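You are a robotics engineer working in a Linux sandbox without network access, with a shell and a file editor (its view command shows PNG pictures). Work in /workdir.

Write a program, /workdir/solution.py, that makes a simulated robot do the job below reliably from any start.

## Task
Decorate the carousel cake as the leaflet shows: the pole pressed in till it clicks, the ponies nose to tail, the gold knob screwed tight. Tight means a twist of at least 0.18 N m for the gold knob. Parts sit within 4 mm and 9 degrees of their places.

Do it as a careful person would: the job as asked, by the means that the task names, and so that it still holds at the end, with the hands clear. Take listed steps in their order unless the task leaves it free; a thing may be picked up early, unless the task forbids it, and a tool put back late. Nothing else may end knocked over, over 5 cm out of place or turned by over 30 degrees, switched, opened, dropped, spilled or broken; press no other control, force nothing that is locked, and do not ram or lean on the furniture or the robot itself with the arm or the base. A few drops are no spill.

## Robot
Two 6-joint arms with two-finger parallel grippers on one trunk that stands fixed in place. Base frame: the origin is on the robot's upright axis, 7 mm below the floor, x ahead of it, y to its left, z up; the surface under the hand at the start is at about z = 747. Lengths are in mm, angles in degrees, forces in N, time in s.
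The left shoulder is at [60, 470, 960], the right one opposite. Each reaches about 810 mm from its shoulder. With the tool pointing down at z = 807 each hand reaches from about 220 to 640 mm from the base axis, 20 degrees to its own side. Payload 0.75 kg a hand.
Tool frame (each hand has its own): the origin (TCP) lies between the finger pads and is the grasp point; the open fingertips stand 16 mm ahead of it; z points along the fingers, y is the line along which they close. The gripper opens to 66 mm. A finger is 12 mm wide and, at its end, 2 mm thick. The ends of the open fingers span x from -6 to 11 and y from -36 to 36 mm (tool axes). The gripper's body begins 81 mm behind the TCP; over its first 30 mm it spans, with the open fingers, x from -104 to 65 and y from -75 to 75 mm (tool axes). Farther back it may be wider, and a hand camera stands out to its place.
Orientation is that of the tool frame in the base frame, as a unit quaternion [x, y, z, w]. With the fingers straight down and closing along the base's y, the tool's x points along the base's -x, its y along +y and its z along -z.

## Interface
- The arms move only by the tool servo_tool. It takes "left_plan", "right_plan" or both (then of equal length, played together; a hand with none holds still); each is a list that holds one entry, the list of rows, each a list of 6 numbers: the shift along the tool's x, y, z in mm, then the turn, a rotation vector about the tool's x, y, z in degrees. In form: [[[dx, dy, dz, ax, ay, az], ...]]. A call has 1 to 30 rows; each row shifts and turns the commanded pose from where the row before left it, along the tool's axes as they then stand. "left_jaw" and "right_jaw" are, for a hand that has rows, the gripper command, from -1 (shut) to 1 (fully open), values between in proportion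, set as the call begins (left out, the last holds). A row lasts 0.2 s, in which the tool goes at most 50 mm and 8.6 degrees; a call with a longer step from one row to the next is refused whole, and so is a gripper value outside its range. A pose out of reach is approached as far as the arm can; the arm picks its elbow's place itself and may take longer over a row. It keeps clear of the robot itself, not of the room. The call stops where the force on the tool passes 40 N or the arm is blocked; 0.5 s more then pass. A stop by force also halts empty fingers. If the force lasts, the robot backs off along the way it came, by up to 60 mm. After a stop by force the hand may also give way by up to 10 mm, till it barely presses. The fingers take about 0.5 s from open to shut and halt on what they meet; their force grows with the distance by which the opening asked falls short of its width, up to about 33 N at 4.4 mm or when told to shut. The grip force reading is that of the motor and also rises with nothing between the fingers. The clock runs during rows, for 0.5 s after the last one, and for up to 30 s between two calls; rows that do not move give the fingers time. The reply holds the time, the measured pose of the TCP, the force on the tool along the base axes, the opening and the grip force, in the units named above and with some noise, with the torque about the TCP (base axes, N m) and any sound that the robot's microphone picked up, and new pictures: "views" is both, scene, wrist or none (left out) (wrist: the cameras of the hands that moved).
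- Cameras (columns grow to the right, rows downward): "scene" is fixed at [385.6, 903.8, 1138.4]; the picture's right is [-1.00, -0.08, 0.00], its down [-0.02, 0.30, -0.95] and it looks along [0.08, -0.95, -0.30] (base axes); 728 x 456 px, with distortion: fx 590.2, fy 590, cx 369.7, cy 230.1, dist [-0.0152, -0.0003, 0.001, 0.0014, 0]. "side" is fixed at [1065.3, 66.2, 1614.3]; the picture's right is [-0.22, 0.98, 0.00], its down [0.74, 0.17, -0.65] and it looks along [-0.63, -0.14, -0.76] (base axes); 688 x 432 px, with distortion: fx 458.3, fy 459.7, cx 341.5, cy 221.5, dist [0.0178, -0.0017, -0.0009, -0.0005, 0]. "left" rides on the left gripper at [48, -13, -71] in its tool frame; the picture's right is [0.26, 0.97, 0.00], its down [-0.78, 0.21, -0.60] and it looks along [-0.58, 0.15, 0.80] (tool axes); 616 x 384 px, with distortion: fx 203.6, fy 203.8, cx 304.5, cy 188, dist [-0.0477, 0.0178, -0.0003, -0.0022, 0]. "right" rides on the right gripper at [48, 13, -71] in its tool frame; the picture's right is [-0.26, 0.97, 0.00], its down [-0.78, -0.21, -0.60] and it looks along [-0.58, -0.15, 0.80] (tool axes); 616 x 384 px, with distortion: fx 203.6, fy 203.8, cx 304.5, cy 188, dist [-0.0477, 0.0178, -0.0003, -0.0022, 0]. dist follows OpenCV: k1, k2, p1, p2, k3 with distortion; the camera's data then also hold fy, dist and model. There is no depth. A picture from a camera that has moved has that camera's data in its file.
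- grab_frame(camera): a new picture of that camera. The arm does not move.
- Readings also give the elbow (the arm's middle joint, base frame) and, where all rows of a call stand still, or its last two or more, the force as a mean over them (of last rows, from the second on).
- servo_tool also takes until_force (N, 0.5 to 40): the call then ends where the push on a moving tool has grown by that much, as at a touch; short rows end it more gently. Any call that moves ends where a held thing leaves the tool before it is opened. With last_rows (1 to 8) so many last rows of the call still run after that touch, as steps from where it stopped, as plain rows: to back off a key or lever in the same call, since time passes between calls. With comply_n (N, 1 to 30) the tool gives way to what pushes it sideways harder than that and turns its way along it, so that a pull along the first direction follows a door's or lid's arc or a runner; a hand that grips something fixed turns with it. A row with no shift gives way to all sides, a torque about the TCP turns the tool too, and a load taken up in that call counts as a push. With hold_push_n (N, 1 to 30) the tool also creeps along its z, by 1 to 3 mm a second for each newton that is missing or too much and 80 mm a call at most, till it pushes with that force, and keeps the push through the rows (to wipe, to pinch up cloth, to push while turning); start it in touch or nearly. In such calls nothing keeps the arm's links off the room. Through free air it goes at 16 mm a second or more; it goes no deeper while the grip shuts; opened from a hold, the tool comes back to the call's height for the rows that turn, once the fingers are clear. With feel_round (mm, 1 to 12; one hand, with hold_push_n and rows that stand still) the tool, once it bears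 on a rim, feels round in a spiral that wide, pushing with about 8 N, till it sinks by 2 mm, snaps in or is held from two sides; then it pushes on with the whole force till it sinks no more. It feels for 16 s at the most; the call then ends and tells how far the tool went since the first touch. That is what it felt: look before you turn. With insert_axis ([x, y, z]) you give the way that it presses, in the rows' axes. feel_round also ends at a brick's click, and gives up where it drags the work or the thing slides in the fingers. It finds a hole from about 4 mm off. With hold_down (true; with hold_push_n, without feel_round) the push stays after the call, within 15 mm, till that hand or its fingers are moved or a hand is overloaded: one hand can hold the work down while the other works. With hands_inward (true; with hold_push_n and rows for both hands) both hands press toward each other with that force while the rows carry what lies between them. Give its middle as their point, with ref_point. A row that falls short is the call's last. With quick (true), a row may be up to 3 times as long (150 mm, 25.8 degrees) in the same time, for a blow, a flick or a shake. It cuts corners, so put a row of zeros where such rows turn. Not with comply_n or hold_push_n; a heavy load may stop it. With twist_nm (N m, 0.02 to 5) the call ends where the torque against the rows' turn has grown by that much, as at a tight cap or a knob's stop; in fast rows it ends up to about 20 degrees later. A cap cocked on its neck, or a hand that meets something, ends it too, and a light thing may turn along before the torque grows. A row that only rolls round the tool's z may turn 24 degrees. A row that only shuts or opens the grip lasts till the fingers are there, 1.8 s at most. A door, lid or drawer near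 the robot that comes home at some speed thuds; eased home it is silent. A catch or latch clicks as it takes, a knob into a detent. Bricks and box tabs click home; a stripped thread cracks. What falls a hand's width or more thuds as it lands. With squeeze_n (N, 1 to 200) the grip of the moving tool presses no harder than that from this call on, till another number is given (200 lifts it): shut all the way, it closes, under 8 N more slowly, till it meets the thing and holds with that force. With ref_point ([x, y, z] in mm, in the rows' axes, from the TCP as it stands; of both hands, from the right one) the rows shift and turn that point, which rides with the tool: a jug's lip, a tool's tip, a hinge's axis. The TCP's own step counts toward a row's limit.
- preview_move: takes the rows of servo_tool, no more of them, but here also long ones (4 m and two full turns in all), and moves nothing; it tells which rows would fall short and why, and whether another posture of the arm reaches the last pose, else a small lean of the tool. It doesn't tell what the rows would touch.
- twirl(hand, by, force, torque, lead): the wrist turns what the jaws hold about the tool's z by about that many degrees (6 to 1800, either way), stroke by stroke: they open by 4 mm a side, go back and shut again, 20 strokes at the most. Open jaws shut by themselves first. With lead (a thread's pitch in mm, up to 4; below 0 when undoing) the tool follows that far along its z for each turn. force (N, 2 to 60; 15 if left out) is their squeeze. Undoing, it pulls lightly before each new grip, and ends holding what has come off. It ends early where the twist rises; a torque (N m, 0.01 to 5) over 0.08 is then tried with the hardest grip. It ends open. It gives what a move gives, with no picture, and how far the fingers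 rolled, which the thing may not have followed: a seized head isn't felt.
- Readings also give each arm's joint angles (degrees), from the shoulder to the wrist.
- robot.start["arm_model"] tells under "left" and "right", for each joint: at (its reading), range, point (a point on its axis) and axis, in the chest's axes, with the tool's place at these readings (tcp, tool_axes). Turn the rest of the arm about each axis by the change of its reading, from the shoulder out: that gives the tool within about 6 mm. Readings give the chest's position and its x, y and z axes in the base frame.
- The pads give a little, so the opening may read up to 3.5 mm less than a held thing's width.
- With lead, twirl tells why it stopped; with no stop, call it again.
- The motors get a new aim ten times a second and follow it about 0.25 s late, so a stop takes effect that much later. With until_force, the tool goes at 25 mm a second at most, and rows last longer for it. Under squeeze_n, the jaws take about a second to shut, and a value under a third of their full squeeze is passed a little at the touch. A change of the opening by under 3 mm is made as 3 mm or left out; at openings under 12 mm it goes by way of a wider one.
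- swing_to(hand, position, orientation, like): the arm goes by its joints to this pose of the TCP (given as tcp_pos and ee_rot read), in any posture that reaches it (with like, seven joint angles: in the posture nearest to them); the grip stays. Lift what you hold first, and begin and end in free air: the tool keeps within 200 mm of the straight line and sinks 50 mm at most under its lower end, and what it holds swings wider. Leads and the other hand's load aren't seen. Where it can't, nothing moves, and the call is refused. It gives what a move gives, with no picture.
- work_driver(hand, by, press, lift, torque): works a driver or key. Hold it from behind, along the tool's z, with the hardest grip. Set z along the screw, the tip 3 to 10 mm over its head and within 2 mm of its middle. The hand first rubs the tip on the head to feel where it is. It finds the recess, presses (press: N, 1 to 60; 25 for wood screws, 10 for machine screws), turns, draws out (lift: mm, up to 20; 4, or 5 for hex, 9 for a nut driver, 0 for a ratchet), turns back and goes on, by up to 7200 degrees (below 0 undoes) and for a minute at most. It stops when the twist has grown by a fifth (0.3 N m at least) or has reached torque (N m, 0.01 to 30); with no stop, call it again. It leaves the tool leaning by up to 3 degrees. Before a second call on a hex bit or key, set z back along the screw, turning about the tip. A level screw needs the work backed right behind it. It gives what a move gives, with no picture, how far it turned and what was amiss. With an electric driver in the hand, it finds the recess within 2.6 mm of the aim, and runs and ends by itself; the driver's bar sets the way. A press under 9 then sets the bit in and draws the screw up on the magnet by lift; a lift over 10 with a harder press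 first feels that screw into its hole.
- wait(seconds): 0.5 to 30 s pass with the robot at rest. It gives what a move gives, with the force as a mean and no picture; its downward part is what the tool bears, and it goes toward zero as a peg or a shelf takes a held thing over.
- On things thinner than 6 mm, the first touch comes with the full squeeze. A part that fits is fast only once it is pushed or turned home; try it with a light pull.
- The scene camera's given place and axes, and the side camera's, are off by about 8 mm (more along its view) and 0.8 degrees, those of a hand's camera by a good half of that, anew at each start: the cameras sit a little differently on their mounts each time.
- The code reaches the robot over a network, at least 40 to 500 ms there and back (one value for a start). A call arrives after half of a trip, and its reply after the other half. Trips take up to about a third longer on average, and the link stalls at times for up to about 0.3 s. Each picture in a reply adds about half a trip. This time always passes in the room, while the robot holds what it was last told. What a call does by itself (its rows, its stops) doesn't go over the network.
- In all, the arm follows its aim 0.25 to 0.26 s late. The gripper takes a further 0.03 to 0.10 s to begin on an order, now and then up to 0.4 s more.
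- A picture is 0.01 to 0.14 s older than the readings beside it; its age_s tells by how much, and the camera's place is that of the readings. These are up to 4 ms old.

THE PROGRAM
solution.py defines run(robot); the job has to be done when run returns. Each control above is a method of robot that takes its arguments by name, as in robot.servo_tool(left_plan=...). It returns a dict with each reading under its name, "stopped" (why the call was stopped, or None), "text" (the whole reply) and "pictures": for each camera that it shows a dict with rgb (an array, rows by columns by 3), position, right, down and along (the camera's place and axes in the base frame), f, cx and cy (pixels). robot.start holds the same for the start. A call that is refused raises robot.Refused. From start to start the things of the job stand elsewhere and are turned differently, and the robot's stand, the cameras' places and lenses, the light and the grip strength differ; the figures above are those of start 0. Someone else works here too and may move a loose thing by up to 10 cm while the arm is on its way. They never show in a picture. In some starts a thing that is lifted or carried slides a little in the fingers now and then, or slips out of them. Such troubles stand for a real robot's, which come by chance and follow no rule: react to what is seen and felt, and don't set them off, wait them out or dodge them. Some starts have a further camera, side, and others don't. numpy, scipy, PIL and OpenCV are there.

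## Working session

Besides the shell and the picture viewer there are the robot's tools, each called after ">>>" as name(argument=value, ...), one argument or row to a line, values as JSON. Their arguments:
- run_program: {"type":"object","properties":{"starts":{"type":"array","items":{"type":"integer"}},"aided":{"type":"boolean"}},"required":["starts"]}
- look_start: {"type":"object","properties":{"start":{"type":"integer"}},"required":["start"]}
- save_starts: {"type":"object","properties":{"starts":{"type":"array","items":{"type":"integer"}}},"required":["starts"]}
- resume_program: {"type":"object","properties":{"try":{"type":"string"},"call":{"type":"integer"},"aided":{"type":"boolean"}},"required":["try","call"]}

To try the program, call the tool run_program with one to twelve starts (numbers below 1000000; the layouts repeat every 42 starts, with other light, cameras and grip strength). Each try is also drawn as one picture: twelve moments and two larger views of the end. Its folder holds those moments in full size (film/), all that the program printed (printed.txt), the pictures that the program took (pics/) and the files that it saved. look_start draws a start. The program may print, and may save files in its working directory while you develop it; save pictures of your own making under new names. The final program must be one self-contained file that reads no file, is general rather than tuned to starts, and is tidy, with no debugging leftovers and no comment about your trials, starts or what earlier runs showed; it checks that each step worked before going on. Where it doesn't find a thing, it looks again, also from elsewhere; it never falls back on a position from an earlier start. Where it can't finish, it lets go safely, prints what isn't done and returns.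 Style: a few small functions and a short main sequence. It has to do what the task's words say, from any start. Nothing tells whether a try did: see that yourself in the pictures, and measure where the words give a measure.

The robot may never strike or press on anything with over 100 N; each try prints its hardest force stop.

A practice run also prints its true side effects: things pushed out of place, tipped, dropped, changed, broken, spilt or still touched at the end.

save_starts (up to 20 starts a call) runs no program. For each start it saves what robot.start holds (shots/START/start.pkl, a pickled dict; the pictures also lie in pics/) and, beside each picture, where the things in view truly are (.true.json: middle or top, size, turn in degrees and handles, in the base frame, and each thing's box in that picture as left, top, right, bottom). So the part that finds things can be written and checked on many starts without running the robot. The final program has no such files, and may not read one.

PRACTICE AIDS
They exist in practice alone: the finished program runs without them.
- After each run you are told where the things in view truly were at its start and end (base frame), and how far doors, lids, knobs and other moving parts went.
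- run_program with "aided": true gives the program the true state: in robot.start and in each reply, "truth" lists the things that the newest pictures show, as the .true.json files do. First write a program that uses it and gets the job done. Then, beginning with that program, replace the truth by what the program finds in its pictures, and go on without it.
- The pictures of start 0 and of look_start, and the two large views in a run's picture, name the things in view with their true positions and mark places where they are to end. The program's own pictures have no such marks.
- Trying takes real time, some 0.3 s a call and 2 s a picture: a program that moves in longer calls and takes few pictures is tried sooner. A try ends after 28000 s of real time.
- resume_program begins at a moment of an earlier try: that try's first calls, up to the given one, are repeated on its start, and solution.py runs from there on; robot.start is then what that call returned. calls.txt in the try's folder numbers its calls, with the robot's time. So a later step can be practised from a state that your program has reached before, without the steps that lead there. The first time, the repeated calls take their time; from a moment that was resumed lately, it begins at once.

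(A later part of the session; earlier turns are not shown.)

```bash
cd /workdir && ls && wc -l src/* && cat src/j_job*
```

```text
__pycache__
build.sh
data
dev
lay.py
lg
mont.py
pics
runs
shots
solution.py
src
start0
tmp
  132 src/a_geometry.py
  114 src/b_shapes.py
  129 src/b_shapes2.py
  176 src/c_vision.py
  143 src/d_arm.py
   93 src/e_calibrate.py
  231 src/f_scene.py
  101 src/g_plan.py
   60 src/h_route.py
  206 src/i_handle.py
  172 src/j_job.py
 1557 total


# ---------------------------------------------------------------- the job

PITCH, TIGHT = 1.5, 0.21


def spans(scene, points):
    """The level distances of the points from the two shoulders."""
    return np.array([norm((points - arm.stand[:3, 3])[..., :2], axis=-1) for arm in scene.arms])


def slide_cake(scene, cost):
    """Slide the cake, its socket caged between the open fingers, to the free place where the cost is least."""
    look_round(scene)
    cake = scene[CAKE]
    ways = np.mgrid[-170:171:5, -80:81:5, 0:1].reshape(3, -1).T
    ways = ways[abs(ways[:, 1]) <= 0.6 * abs(ways[:, 0])]
    others = KDTree(scene.cloud(cake, *scene.on(cake))[:, :2])
    room = np.min([others.query((cake.place + share * ways)[:, :2])[0] for share in (0.25, 0.5, 0.75, 1)], axis=0) - 142
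    way = ways[np.argmin(cost(cake.place + ways) + 20 * np.maximum(14 - room, 0) + 0.05 * norm(ways, axis=1))]
    if norm(way) < 10:
        return
    start = upright(cake.place, atan2(way[1], way[0]))
    costs = np.array([own_costs(CAKE, arm) + place_costs(scene, arm, cake, start, 25)
                      + place_costs(scene, arm, cake, shift(*way) @ start, 25) for arm in scene.arms])
    costs[..., AZIMUTHS % 180 != 90] = np.inf
    number, *index = np.unravel_index(costs.argmin(), costs.shape)
    arm, grip = scene.arms[number], inv(cake.pose) @ start @ grips_on(CAKE)[tuple(index)]
    reach_for(scene, arm, cake, grip)
    for part in [*np.linspace(0 * way, way + 6 * unit(way), int(norm(way) / 20) + 2)[1:], way]:
        arm.glide(shift(*part) @ cake.pose @ grip, 5)
    scene.move(cake, shift(*way) @ cake.pose)
    arm.glide(arm.tool @ BACKED_OFF, 8)
    arm.glide(shift(z=100) @ arm.tool)
    if not scene.locate(cake, [scene.look(arm)], [4, 4, 0.5, 0, 0, 3]):
        raise Trouble("the cake did not slide")


def set_meringues(scene):
    cake = scene[CAKE]
    home = cake.place

    def fill(rings, relays=()):
        for ring in rings:
            loose = [thing for thing in scene.things
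                     if thing.kind is (YELLOW_MERINGUE, PINK_MERINGUE)[ring % 2] and not thing.done]
            meringue = min(loose, key=lambda thing: norm(thing.place - home + [200, 0, 0]))
            bring(scene, meringue, cake, shift(*RINGS[ring]), [shift(*RINGS[relay]) for relay in relays])

    fill((4, 5))
    slide_cake(scene, lambda places: sum(np.maximum(spans(scene, places + RINGS[ring]).min(0), 570) for ring in (0, 7)))
    fill((0, 7, 1, 6), relays=(2, 3))
    slide_cake(scene, lambda places: spans(scene, places).max(0) + 100 * np.maximum(norm(places - home, axis=1) - 36, 0))
    fill((2, 3))


def press_home(arm):
    """Press the held pole down, harder and harder, till it clicks."""
    start = arm.tool
    for push in range(6, 40, 4):
        if "snap" not in arm.heard:
            arm.glide(shift(z=(arm.tool - start)[2, 3]) @ start, push=push)
    arm.follow([arm.joints], push=0.1)


def set_pole(scene):
    for _ in range(3):
        bring(scene, scene[POLE], scene[CAKE], shift(z=68), fasten=press_home)
        if any("snap" in arm.heard for arm in scene.arms):
            scene[POLE].pose = scene[CAKE].pose @ shift(z=68)
            return
    raise Trouble("the pole did not click")


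def set_deck(scene):
    bring(scene, scene[DECK], scene[POLE], shift(z=34))
    scene[DECK].pose = scene[DECK].pose_like(scene[POLE].pose)


def set_barrel(scene):
    bring(scene, scene[BARREL], scene[POLE], shift(z=50))


def set_ponies(scene):
    """Fill the sockets, the farthest from the rack first, so that ponies can change hands in the nearer ones."""
    deck = scene[DECK]
    order = list(np.argsort(-norm(apply(deck.pose, SOCKETS) - scene[RACK].place + [200, 0, 0], axis=1)))
    while order:
        socket = order.pop(0)
        loose = [thing for thing in scene.things if thing.kind is PONIES[socket % 2] and not thing.done]
        pony = min(loose, key=lambda thing: spans(scene, thing.place).min())
        bring(scene, pony, deck, PONY_SEATS[socket], [PONY_SEATS[relay] for relay in order[-3:]])


def set_canopy(scene):
    bring(scene, scene[CANOPY], scene[POLE], upright(122 * UP, 22.5))


def longest_stroke(scene, knob):
    """The arm, the grip and the angle of the longest clockwise turn that a hand can give the knob."""
    costs = np.array([own_costs(KNOB, arm) + place_costs(scene, arm, knob, knob.pose, 10) for arm in scene.arms])
    steps = np.cumprod([np.roll(costs < 3.5, step, -1) for step in range(len(AZIMUTHS))], axis=0).sum(0)
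    number, *index = np.unravel_index(steps.argmax(), steps.shape)
    return scene.arms[number], grips_on(KNOB)[tuple(index)], (steps.max() - 1) * TURN_STEP


def canopy_turn(scene, arm):
    """How far the canopy has turned since it was last seen."""
    canopy, before = scene[CANOPY], scene[CANOPY].pose
    scene.locate(canopy, [scene.look(arm)], [1.5, 1.5, 0.5, 0.3, 0.3, 5])
    return abs(canopy.turn_to(before))


def turn_knob(scene, last):
    """Give the knob one stroke. True if it ends with the twist asked for, or with the whole carousel turning along."""
    knob, canopy = scene[KNOB], scene[CANOPY]
    knob.pose, seated, firm = upright(knob.place), canopy.height + 35.3, False
    arm, grip, angle = longest_stroke(scene, knob)
    try:
        reach_for(scene, arm, knob, grip)
        pose = knob.pose = upright(knob.place)
        grasp(arm, knob)
        canopy_turn(scene, arm)
        while angle > 5 and not firm:
            part = min(angle, np.clip((knob.height - seated) / PITCH * 360, 24 if last else 14, 55))
            swivel(arm, pose, -part, push=1.5, twist_nm=TIGHT)
            pose, angle = pose @ turn("z", -part), angle - part
            knob.height = max(knob.height - PITCH * part / 360, seated)
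            firm = bool(arm.reply["stopped"]) or canopy_turn(scene, arm) > (6 if last else 1.5)
    finally:
        release(arm, knob)
    return firm


def screw_knob(scene):
    knob, firm_strokes = scene[KNOB], 0
    bring(scene, knob, scene[CANOPY], shift(z=41))
    for _ in range(40):
        try:
            firm_strokes = firm_strokes + 1 if turn_knob(scene, last=firm_strokes > 0) else 0
        except Trouble as trouble:
            print(f"Looking again: {trouble}.")
            look_round(scene)
        if firm_strokes >= 2 and norm(knob.place - scene[CANOPY].place) < 38:
            return
    raise Trouble("the knob does not get tight")


def set_flag(scene):
    scene[KNOB].pose = upright(scene[KNOB].place, yaw_of(scene[CAKE].pose))
    bring(scene, scene[FLAG], scene[KNOB], upright(13.5 * UP, -90))


def find_parts(scene):
    if search(scene, survey(scene.arms)):
        look_round(scene)


def run(robot):
    scene = Scene([Arm(robot, "left", 1), Arm(robot, "right", -1)])
    steps = [find_parts, set_meringues, set_pole, set_deck, set_barrel, set_ponies, set_canopy, screw_knob, set_flag]
    try:
        while steps:
            steps[0](scene)
            steps.pop(0)
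        print("The cake is decorated.")
    except (Trouble, robot.Refused) as trouble:
        print(f"Stopped: {trouble}. Not done:", ", ".join(step.__name__.replace("_", " ") for step in steps))
    for arm in scene.arms:
        with suppress(Trouble, robot.Refused):
            park(scene, arm)
```

```bash
cd /workdir && cat src/i_*
```

```text
# ---------------------------------------------------------------- handling

STILL = np.zeros(6)
BACKED_OFF = shift(z=-40)


def park(scene, arm):
    if abs(arm.joints - HOME).max() > 5:
        travel(scene, arm, HOME)


def check(scene, thing, views, stray=1.5):
    """See a thing, and correct its pose."""
    lies = tilt_of(thing.pose) > 20
    level = thing.base is scene.ground and not lies
    scene.move(thing, shift(z=thing.height - thing.place[2]) @ thing.pose)
    if level:
        scene.move(thing, upright(thing.place, yaw_of(thing.pose)))
    lean, spin = 1.2 * (not level), atan2(2 * stray, max(thing.kind.shape.size[:2])) * bool(thing.kind.period or lies)
    if not scene.locate(thing, views, [stray, stray, 0.7, lean, lean, max(spin, 4 * bool(thing.kind.spins))]):
        raise Trouble(f"the {thing.kind.name} is not where it should be")


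def reach_for(scene, arm, thing, grip):
    """Bring the open fingers round a thing, looking at it on the way."""
    park(scene, scene.other(arm))
    travel(scene, arm, arm.solve_nearest(thing.pose @ grip @ BACKED_OFF), thing.kind.width + SPARE + 2)
    check(scene, thing, [scene.look(arm)], 2)
    arm.settle(arm.tool_at(arm.solve_nearest(thing.pose @ grip @ shift(z=-20))), 2.5, PAD)
    arm.settle(thing.pose @ grip, 1, PAD)


def gripped(arm, thing):
    return -4 < arm.opening - thing.kind.width < 2


def grasp(arm, thing):
    arm.send([STILL], squeeze_n=thing.kind.squeeze, **arm.jaw(0))
    if not gripped(arm, thing):
        raise Trouble(f"the fingers missed the {thing.kind.name}")
    arm.held, arm.grip = thing, inv(arm.tool) @ thing.pose


def release(arm, thing):
    """Open the fingers and draw them back from the thing."""
    arm.held = None
    arm.follow([arm.joints] * 2, **arm.jaw(max(arm.opening, thing.kind.width + SPARE)))
    arm.glide(arm.tool @ BACKED_OFF, 8)


def swivel(arm, pose, angle, **options):
    """Turn the held thing from a pose about its own axis."""
    angles = np.linspace(0, angle, int(abs(angle) / 4) + 2)[1:]
    arm.follow([arm.solve_nearest(tool) for tool in pose @ turn("z", angles) @ inv(arm.grip)], **options)


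def look_ahead(scene, arm, base, mouth, grip):
    """See from two sides where the base is, before a wide thing in the hand hides it."""
    views = []
    for angle in (-40 * arm.side, 0):
        travel(scene, arm, arm.solve_nearest(mouth @ upright(20 * UP, angle) @ grip, 595), 66)
        views.append(scene.look(arm))
    check(scene, base, views)


def aim(scene, arm, base):
    """See where the base is, and how the held thing lies in the fingers. False if that does not show."""
    thing, views = arm.held, [scene.look(arm)]
    if not gripped(arm, thing):
        raise Trouble(f"the {thing.kind.name} has left the fingers")
    pads = upright(apply(arm.tool, PAD), yaw_of(arm.tool @ turn("z", 90)))
    seen = scene.locate(thing, views, [1.5, 1, 0.7, 1.5, 1.5, 3 * bool(thing.kind.period)], pads)
    arm.grip = inv(arm.tool) @ thing.pose
    if base is not scene.ground and not thing.kind.wide:
        check(scene, base, views)
    return seen


def lower(arm, goal, pushes):
    """Lower the held thing to a pose, pushing a little harder at each try. Gives how far it stays above."""
    for push in pushes:
        arm.glide(goal @ inv(arm.grip), 3, push=push)
        gap = (inv(goal) @ arm.tool @ arm.grip)[2, 3]
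        if gap < 1:
            break
    return gap


def set_down(scene, arm, base, seat, back=False):
    """Carry the held thing over its seat on the base and lower it there. Back where it stood it may go unseen."""
    thing, pushes = arm.held, (0.5, 1.5, 2.5)
    depth = 0 if base is scene.ground else thing.kind.depth

    def above(height):
        return shift(z=height) @ base.pose @ seat if base is scene.ground else base.pose @ seat @ shift(z=height)

    def hover(height, tolerance):
        goal = above(depth + height) @ inv(arm.grip)
        if norm((goal - arm.tool)[:2, 3]) > 30:
            raise Trouble(f"the place for the {thing.kind.name} has moved")
        arm.settle(goal, tolerance, arm.grip[:3, 3])

    lift, thing.base = 35 + thing.kind.depth * (thing.base is scene[POLE]), None
    arm.glide(shift(z=lift) @ arm.tool, 8)
    travel(scene, arm, arm.solve_nearest(above(depth + 20) @ inv(arm.grip)))
    for _ in range(1 if base.kind is DECK and not back else 4):   # a miss may set the deck spinning
        hover(12, 3)
        with suppress(*[Trouble] * back):
            aim(scene, arm, base)
        hover(4, 0.9)
        if lower(arm, above(max(depth - 9, 0)), pushes) < 2.5:
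            break
        arm.glide(shift(z=15) @ arm.tool, 1.5)
    else:
        raise Trouble(f"the {thing.kind.name} does not go into its place")
    scene.put(thing, base, seat)
    for height in np.arange(0, depth - 9, 20)[::-1]:
        lower(arm, above(height), pushes)


def straighten(scene, arm, base, seat):
    """Turn the held thing, which should stand at its seat on the base, till it faces as the seat does."""
    thing = arm.held
    for _ in range(3):
        seen = aim(scene, arm, base) or thing.kind not in PONIES
        if not (seen and thing.is_at(base.pose @ seat)) and not thing.kind.wide:
            thing.base = None
            raise Trouble(f"the {thing.kind.name} stands beside its place")
        angle = yaw_of(inv(thing.pose) @ base.pose @ seat)
        if abs(angle) > 1:
            swivel(arm, arm.tool @ arm.grip, angle)
        if abs(angle) < 10:
            break
    scene.put(thing, base, seat)


def look_round(scene):
    """Look over the table till everything that is not built in is seen again, where it was or elsewhere."""
    for aside in (0, 50, -50):
        views = []
        for arm in scene.arms:
            park(scene, scene.other(arm))
            for joints in lookouts(arm, aside, 70 * (scene[POLE].base is scene[CAKE])):
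                travel(scene, arm, joints, 66)
                views.append(scene.look(arm))
        for thing in scene.things[1:]:
            if not thing.lost:
                try:
                    check(scene, thing, views)
                    if thing.kind is DECK and scene.on(thing):
                        follow_deck(scene, views)
                except Trouble:
                    thing.lost = thing.base is scene.ground or not scene.on(thing) and not thing.done
        lost = search(scene, views)
        if not lost:
            return
    raise Trouble(f"the {lost[0].kind.name} is nowhere to be seen")


def move(scene, arm, thing, grip, base, pose, fasten):
    """Take a thing and set it at a pose on the base. If that fails, put it back and draw the hand clear."""
    origin, seat = (thing.base, inv(thing.base.pose) @ thing.pose), inv(base.pose) @ pose
    stays = thing.is_at(pose)
    park(scene, scene.other(arm))
    if thing.kind.wide and base is not scene.ground and not stays:
        look_ahead(scene, arm, base, pose @ shift(z=thing.kind.depth), grip)
    try:
        reach_for(scene, arm, thing, grip)
        grasp(arm, thing)
        if not stays:
            set_down(scene, arm, base, seat)
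        if stays or thing.kind.period == 360:
            straighten(scene, arm, base, seat)
        if fasten:
            fasten(arm)
    except Trouble:
        if thing.base is None and gripped(arm, thing):
            set_down(scene, arm, *origin, back=True)
        raise
    finally:
        if thing.base is None:
            scene.put(thing, base, seat)
        release(arm, thing)
    views = [scene.look(arm)]
    if base.kind in (CAKE, DECK):
        with suppress(Trouble):
            check(scene, base, views)
    check(scene, thing, views)


def bring(scene, thing, base, seat, relays=(), fasten=None):
    """Move a thing, in as many moves as it takes, till it is seen at its seat on the base."""
    for attempt in range(10):
        arm, grip, holder, pose = next_move(scene, thing, base, base.pose @ seat, relays)
        try:
            move(scene, arm, thing, grip, holder, pose, holder is base and fasten)
        except Trouble as trouble:
            print(f"Looking again: {trouble}.")
            look_round(scene)
        slack = 2.5 + attempt if thing.kind in PONIES else 5 + attempt
        thing.done = thing.is_at(base.pose @ seat) and abs(thing.turn_to(base.pose @ seat)) < slack
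        if thing.done:
            return
    raise Trouble(f"the {thing.kind.name} is not in its place")
```

```bash
cd /workdir && cat src/d_* && cat dev/hook.py && cat dev/e10.py
```

```text
# ---------------------------------------------------------------- one arm

HOME = np.array([0.0, -25, 115, 0, 75, 0])
JOINT_STIFFNESS = np.array([150, 265, 227, 15, 37, 12])
# How far off the camera's mount (6), the shoulder's mount (6), the joints' zeros (6) and their sag (4) may be.
FAULT_SPREAD = np.array([6, 6, 10, 0.6, 0.6, 0.6, 1.5, 1.5, 1.5, 0.3, 0.3, 0.01, 1, 1, 1, 3, 3, 3, 0.5, 0.5, 0.5, 0.5])


class Trouble(Exception):
    """A step did not work."""


def joint_error(faults, joints):
    _, lift, bend, roll, pitch, _ = np.moveaxis(joints, -1, 0)
    forearm = sin(lift + bend)
    loads = [sin(lift + 11) + 0.6 * forearm - 1.2, forearm - 1, forearm * sin(roll) * sin(pitch),
             forearm * cos(roll) * cos(pitch) + cos(lift + bend) * sin(pitch)]
    error = np.zeros_like(joints) + faults[12:18]
    error[..., 1:5] += faults[18:] * np.stack(loads, -1)
    return error


def joint_play(joints):
    """How far friction makes each joint trail its command."""
    return np.array([0.25, 0.18 + 0.3 * (sin(joints[1] + 11) + sin(joints[1] + joints[2])), 0.27, 0.05, 0.05, 0.05])


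def leverage(joints):
    """How far the tool goes along each axis for a degree of each joint."""
    places = link_poses(joints + np.eye(7, 6) * 0.01)[1][:, :3, 3]
    return (places[:6] - places[6]).T / 0.01


def stretch(start, end, length, angle):
    """Even steps of the joints, in none of which the tool goes or turns farther than that."""
    poses = link_poses(np.linspace(start, end, 9))[1]
    rows = np.array([to_row(inv(a) @ b) for a, b in zip(poses, poses[1:])])
    steps = 8 * max(norm(rows[:, :3], axis=1).max() / length, norm(rows[:, 3:], axis=1).max() / angle)
    return list(np.linspace(start, end, int(steps) + 2)[1:])


class Arm:
    """Moves one arm in true joint angles, allowing for the faults of its readings and the play in its joints."""

    def __init__(self, robot, name, side):
        self.robot, self.name, self.side = robot, name, side
        self.shoulder, self.tips, self.faults = shift(60, 470 * side, 960), np.eye(4), 0 * FAULT_SPREAD
        self.held, self.grip = None, None   # the thing in the hand, and its pose in the tool's frame
        self.note(robot.start)
        self.command, self.heard = self.reading, ""
        self.mount = inv(self.shoulder @ link_poses(self.reading)[1]) @ camera_pose(robot.start["pictures"][name])

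    def note(self, reply):
        joints = np.delete(reply[f"{self.name}_joint angles"], 2) * [-self.side, 1, 1, -self.side, 1, -self.side]
        rounding = reply[f"{self.name}_tcp_pos"] - (self.shoulder @ link_poses(joints)[1])[:3, 3]
        self.reading = joints + np.linalg.pinv(leverage(joints)) @ rounding
        self.opening, self.reply = reply[f"{self.name}_grip_width"], reply

    def camera_at(self, reading, faults):
        flange = link_poses(reading + joint_error(faults, reading))[1]
        return self.shoulder @ from_row(faults[6:]) @ flange @ self.mount @ from_row(faults)

    @property
    def stand(self):
        return self.shoulder @ from_row(self.faults[6:])

    @property
    def joints(self):
        return self.reading + joint_error(self.faults, self.reading)

    @property
    def tool(self):
        return self.tool_at(self.joints)

    def tool_at(self, joints):
        return self.stand @ link_poses(joints)[1] @ self.tips

    def solve(self, tools):
        return solve_joints(inv(self.stand) @ tools @ inv(self.tips))

    def solve_nearest(self, tool, reach=603):
        return solve_joints(within_reach(inv(self.stand) @ tool @ inv(self.tips), reach))

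    def bodies(self, joints, opening, camera=True):
        return [(hand_shape(round(opening), self.side * camera), self.tool_at(joints)),
                (FOREARM_SHAPE, self.stand @ link_poses(joints)[0])]

    def send(self, rows, **options):
        for first in range(0, len(rows), 30):
            plan = [np.round(rows[first:first + 30], 4).tolist()]
            self.note(self.robot.servo_tool(**{f"{self.name}_plan": plan}, **options))
            self.heard += self.reply.get("heard", "")
            if self.reply["stopped"]:
                self.command = self.reading
                if "torque" in self.reply["stopped"]:
                    return
                raise Trouble(f"the {self.name} arm {self.reply['stopped']}")

    def follow(self, path, push=0.0, **options):
        """Go through these joint angles, the command leading each joint by its play and by a downward push (N).

        Without a push the tool is taken to be in free air, and what it misses its aim by is made up for later.
        """
        path = np.vstack([self.reading, path - joint_error(self.faults, np.array(path))])
        give = -push * np.degrees(np.degrees(leverage(path[-1])[2] / 1000) / JOINT_STIFFNESS)
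        commands = [self.command]
        for joints, step in zip(path[1:], np.diff(path, axis=0)):
            commands += stretch(commands[-1], joints + give + joint_play(joints) * np.clip(step / 0.1, -1, 1), 48, 8.3)
        poses = link_poses(commands)[1]
        self.send([to_row(inv(a) @ b) for a, b in zip(poses, poses[1:])], **options)
        if not self.reply["stopped"]:
            self.command = commands[-1] - (0 if push else 0.5) * np.clip(path[-1] - self.reading, -1, 1)

    def sweep(self, waypoints, **options):
        """Go by the joints from waypoint to waypoint, slowing down at each."""
        path = [self.joints]
        for joints in waypoints:
            path += stretch(path[-1], joints, 38, 7)
            path.insert(-1, 0.25 * path[-2] + 0.75 * joints)
        self.follow(path[1:], **options)

    def glide(self, goal, step=15.0, **options):
        """Take the tool straight to a pose."""
        row = to_row(inv(self.tool) @ goal)
        shares = np.linspace(0, 1, int(max(norm(row[:3]), 2.5 * norm(row[3:])) / step) + 2)[1:]
        self.follow([self.solve_nearest(between(self.tool, goal, share)) for share in shares], **options)

    def settle(self, goal, tolerance, point=(0, 0, 0)):
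        """Correct the tool's pose in free air till that point of it is where the goal would have it."""
        for _ in range(7):
            if norm((apply(goal, point) - apply(self.tool, point)) * [1, 1, 0.5]) < tolerance:
                break
            self.glide(goal)

    def jaw(self, opening):
        return {f"{self.name}_jaw": float(np.clip(opening / 33 - 1, -1, 1))}

    def snap(self):
        picture = self.robot.grab_frame(camera=self.name)["pictures"][self.name]
        self.reading = solve_joints(within_reach(inv(self.shoulder) @ camera_pose(picture) @ inv(self.mount), 605.5))
        return View(picture, self.camera_at(self.reading, self.faults), self.bodies(self.joints, self.opening, False))


import pickle,time,os,sys
np.set_printoptions(precision=2,suppress=True,linewidth=200)
LOG=open('log.txt','w',buffering=1);T0=time.time();CALLS=[0];PANELS=[]
KINDS={k.name:k for k in list(globals().values()) if isinstance(k,Kind)}
_SW=swivel;_RUN=run;SEEN=[];TRUE=[[]];DY=[0]
def truth(p,d):
    for x in TRUE[0]:
        if norm(np.array(x['centre'])[:2]-p[:2])<d: log('    TRUTH',x['name'],np.array(x['centre']),x['yaw'],x['tilt'])
def log(*a): print('[%d]'%CALLS[0],*a,file=LOG)
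class Proxy:
    def __init__(s,robot): s.r=robot;s.start=robot.start;s.Refused=robot.Refused
    def __getattr__(s,name):
        def call(**kw):
            r=getattr(s.r,name)(**kw);CALLS[0]+=1
            extra={k:v for k,v in r.items() if k not in s.start and 'mean force' not in k and 'allow a turn' not in k and k not in('taken','truth')}
            if extra or r['stopped']: log('REPLY',name,extra,r['stopped'])
            if r.get('truth'):
                TRUE[0]=r['truth'];y=[int(x['yaw']) for x in r['truth'] if 'deck' in x['name'] and 830<x['centre'][2]<872]
                if y and abs(wrap(y[0]-DY[0]))>2: log('DECK truly',y[0]);DY[0]=y[0]
            return r
        return call
def save_state(scene,**more):
    T=scene.things;ix=lambda t:None if t is None else T.index(t)
    pickle.dump(dict(calls=CALLS[0],table=scene.table,things=[(t.kind.name,t.pose,ix(t.base)) for t in T],done=[t.done for t in T],height=[t.height for t in T],more=more,extra={k:v for k,v in vars(scene).items() if k not in('arms','things','table','views','ground')},arms=[(a.faults,a.tips,a.command,a.mount,ix(a.held),a.grip) for a in scene.arms]),open(f'state_{CALLS[0]}.pkl','wb'));log('STATE saved','%.0fs'%(time.time()-T0))
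def load_state(robot,f):
    D=pickle.load(open(f,'rb'));st=dict(robot.r.wait(seconds=.5));st['pictures']=pickle.load(open('/workdir/shots/0/start.pkl','rb'))['pictures'];robot.start=st
    scene=Scene([Arm(robot,'left',1),Arm(robot,'right',-1)]);scene.table=D['table'];CALLS[0]=D['calls']+1;vars(scene).update(D['extra'])
    T=scene.things=[Thing(KINDS[n],p) for n,p,_ in D['things']]
    for t,(_,_,b) in zip(T,D['things']): t.base=None if b is None else T[b]
    for a,x in zip(scene.arms,D['arms']): a.faults,a.tips,a.command,a.mount,h,a.grip=x;a.command=a.command+a.reading*(a.command[2]<10);a.held=None if h is None else T[h]
    for t,d in zip(T,D.get('done',[])): t.done=d
    for t,d in zip(T,D.get('height',[t.place[2] for t in T])): t.height=d
    scene.ground=T[0];return scene
def overlay(view,body,others,table,label,size=300):
    s,p=body;o=Outline(view,s,p,others,table);px=view.project(apply(p,s.points));px=np.clip(px,0,view.rgb.shape[1::-1])
    c=(px.min(0)+px.max(0))/2;half=np.ptp(px,axis=0).max()/2+14;k=size/2/half
    im=cv2.warpAffine(view.rgb[...,::-1],np.array([[-k,0,size/2+k*c[0]],[0,-k,size/2+k*c[1]]]),(size,size),flags=cv2.INTER_CUBIC)
    if len(o.points):
        off,cl,_=o.measure(p,2)
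        for a,ok in zip(o.pixels(p),(cl>.15)&(abs(off)<1.3)): cv2.circle(im,tuple(((size/2-k*(a-c))*4).round().astype(int)),3,(0,255,0) if ok else (255,0,255),-1,cv2.LINE_AA,2)
    cv2.putText(im,label,(3,14),0,.45,(0,0,0),3);cv2.putText(im,label,(3,14),0,.45,(0,255,255));return im
def _locate(self,thing,views,spread,frame=None):
    before=thing.pose;others=self.bodies(thing);snap=[(t.kind.name,t.pose) for t in self.things];SEEN.clear();ok=_L(self,thing,views,spread,frame);pose,seen=thing.pose if ok else LAST[0][0],max(SEEN)
    log('  locate',thing.kind.name,len(views),'seen %.2f'%seen,'' if ok else 'FAILED','d',(pose-before)[:3,3],'dtilt %.1f'%tilt_of(inv(before)@pose),'at',pose[:3,3],'tilt %.1f yaw %.1f'%(tilt_of(pose),yaw_of(pose)))
    os.makedirs('fit',exist_ok=True);n=f'fit/{CALLS[0]:04d}_{len(os.listdir("fit")):04d}'
    for k,v in enumerate(views[:2]*(len(views)<4)): cv2.imwrite(f'{n}_{k}.jpg',overlay(v,(thing.kind.shape,pose),others,self.table,'%d %s %.2f'%(CALLS[0],thing.kind.name,seen)))
    pickle.dump((snap,self.things.index(thing),[getattr(v,'n',None) for v in views],spread,frame,self.table),open(n+'.pkl','wb'))
    return ok
_L=Scene.locate;Scene.locate=_locate;LAST=[0];_F=fit_shape
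def fit_shape(*a): LAST[0]=_F(*a);SEEN.append(LAST[0][1]);return LAST[0]
_K=Scene.look
def _look(self,arm):
    v=_K(self,arm);v.n=CALLS[0];os.makedirs('view',exist_ok=True);o=self.other(arm)
    cv2.imwrite(f'view/{v.n:04d}.png',v.rgb[::-1,::-1,::-1]);pickle.dump((v.focus,v.centre,v.lens,v.pose,[p for _,p in v.blockers],arm.opening,o.opening,o.side),open(f'view/{v.n:04d}.pkl','wb'));return v
Scene.look=_look

def wrap_fn(name,after):
    f=globals()[name]
    def g(*a,**k):
        r=f(*a,**k);after(r,*a,**k);return r
    g.__name__=name;globals()[name]=g
wrap_fn('best_moves',lambda r,S,t,st,g:log('PLAN',t.kind.name,len(st),'cost %.1f'%r[0],r[1][0].name,'lean %.0f h %.0f'%(180-tilt_of(r[1][1]),apply(r[1][1],PAD)[2]),'from',t.place.round(),'to',r[1][2].kind.name,r[1][3][:3,3].round(),'turn %.0f'%yaw_of(inv(t.pose)@r[1][3])))
wrap_fn('bring',lambda r,S,t,b,s,*a,**k:(log('DONE',t.kind.name,to_row(inv(b.pose@s)@t.pose)),save_state(S)))
wrap_fn('slide_cake',lambda r,S,*a:(log('CAKE at',S[CAKE].place),save_state(S)))
wrap_fn('grasp',lambda r,a,t:log('  grasp opening',a.opening))
wrap_fn('move',lambda r,S,a,t,g,b,p,f:log('  moved',t.kind.name,to_row(inv(p)@t.pose)))
def _settle(self,goal,tol,point=(0,0,0)):
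    c=CALLS[0];IN[0]=1;_S(self,goal,tol,point);IN[0]=0;log('  settle',tol,'calls',CALLS[0]-c,'err',apply(self.tool,point)-apply(goal,point))
_S=Arm.settle;Arm.settle=_settle;IN=[0]
def _glide(self,goal,*a,**k):
    _G(self,goal,*a,**k);p=self.grip[:3,3] if self.held else PAD
    if not IN[0]: log('  glide',k,'err',apply(self.tool,p)-apply(goal,p),'F',self.reply[self.name+'_force'],'open',self.opening)
_G=Arm.glide;Arm.glide=_glide
def _try(self,thing,*a):
    SEEN.clear();r=_BF(self,thing,*a)
    if SEEN: log('FOUND' if thing.lost else '  follow',thing.kind.name,np.sort(SEEN)[::-1][:2],*(('none',) if r is None else (r[:3,3],'tilt %.1f yaw %.1f'%(tilt_of(r),yaw_of(r)))))
    return r
_BF=Scene.best_fit;Scene.best_fit=_try
def _trouble(self,msg): log('TROUBLE',msg);Exception.__init__(self,msg)
Trouble.__init__=_trouble
wrap_fn('find_parts',lambda r,S:save_state(S))
wrap_fn('look_round',lambda r,S:save_state(S))
wrap_fn('screw_knob',lambda r,S:save_state(S))
wrap_fn('follow_deck',lambda r,S,v:log('  deck yaw %.1f'%yaw_of(S[DECK].pose)))
wrap_fn('longest_stroke',lambda r,*a:log('STROKE',r[0].name,'lean %.0f'%(180-tilt_of(r[1])),r[2]))
wrap_fn('turn_knob',lambda r,S,last:log('  firm',r))
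wrap_fn('canopy_turn',lambda r,S,a:log('  canopy turned %.1f'%r))
def swivel(arm,pose,angle,**o):
    p=arm.tool@arm.grip;_SW(arm,pose,angle,**o);log('  swivel %.0f of %.0f'%(yaw_of(inv(p)@arm.tool@arm.grip),angle),'T',arm.reply[arm.name+'_wrist_torque'][2],arm.opening)
def run(robot):
    import resource
    try: _RUN(Proxy(robot))
    finally: pickle.dump(TRUE[0],open('truth_end.pkl','wb'));log('END %.0fs cpu %.0f mem %d'%(time.time()-T0,time.process_time(),resource.getrusage(0).ru_maxrss/1000))

def run(robot):
    robot=Proxy(robot);scene=load_state(robot,'/workdir/runs/035_start21/state_942.pkl');CALLS[0]=930
    for a in scene.arms: a.command=a.reading
    knob,canopy=scene[KNOB],scene[CANOPY];knob.pose=upright(knob.place);arm,grip,angle=longest_stroke(scene,knob);grip=turn('z',-60)@grip
    def roll(a,step=2,**k):
        q=arm.reading[5];c=arm.command;arm.send([[0,0,0,0,0,step*np.sign(a)]]*int(abs(a)/step),**k)
        if not arm.reply['stopped']: arm.command=c+[0,0,0,0,0,a]
        if k: print('thr',k['twist_nm'],'went %.0f'%(arm.reading[5]-q),'T',arm.reply[arm.name+'_wrist_torque'][2],(arm.reply['stopped'] or '')[11:17],end='; ')
    print('air reversed',end=' ')
    for t in(.04,.1,.2): roll(-20);roll(20,twist_nm=t)
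    print('\nair forward',end=' ')
    for t in(.04,.1): roll(-24);roll(4);roll(20,twist_nm=t)
    for t in(.12,.18,.22,.26,.3,.36,.44):
        reach_for(scene,arm,knob,grip);p=knob.pose=upright(knob.place);grasp(arm,knob);roll(2);canopy_turn(scene,arm);print('\nT0',arm.reply[arm.name+'_wrist_torque'][2],end=' ')
        roll(24,twist_nm=t);print('canopy %.1f'%canopy_turn(scene,arm),end='');release(arm,knob);knob.pose=p
```

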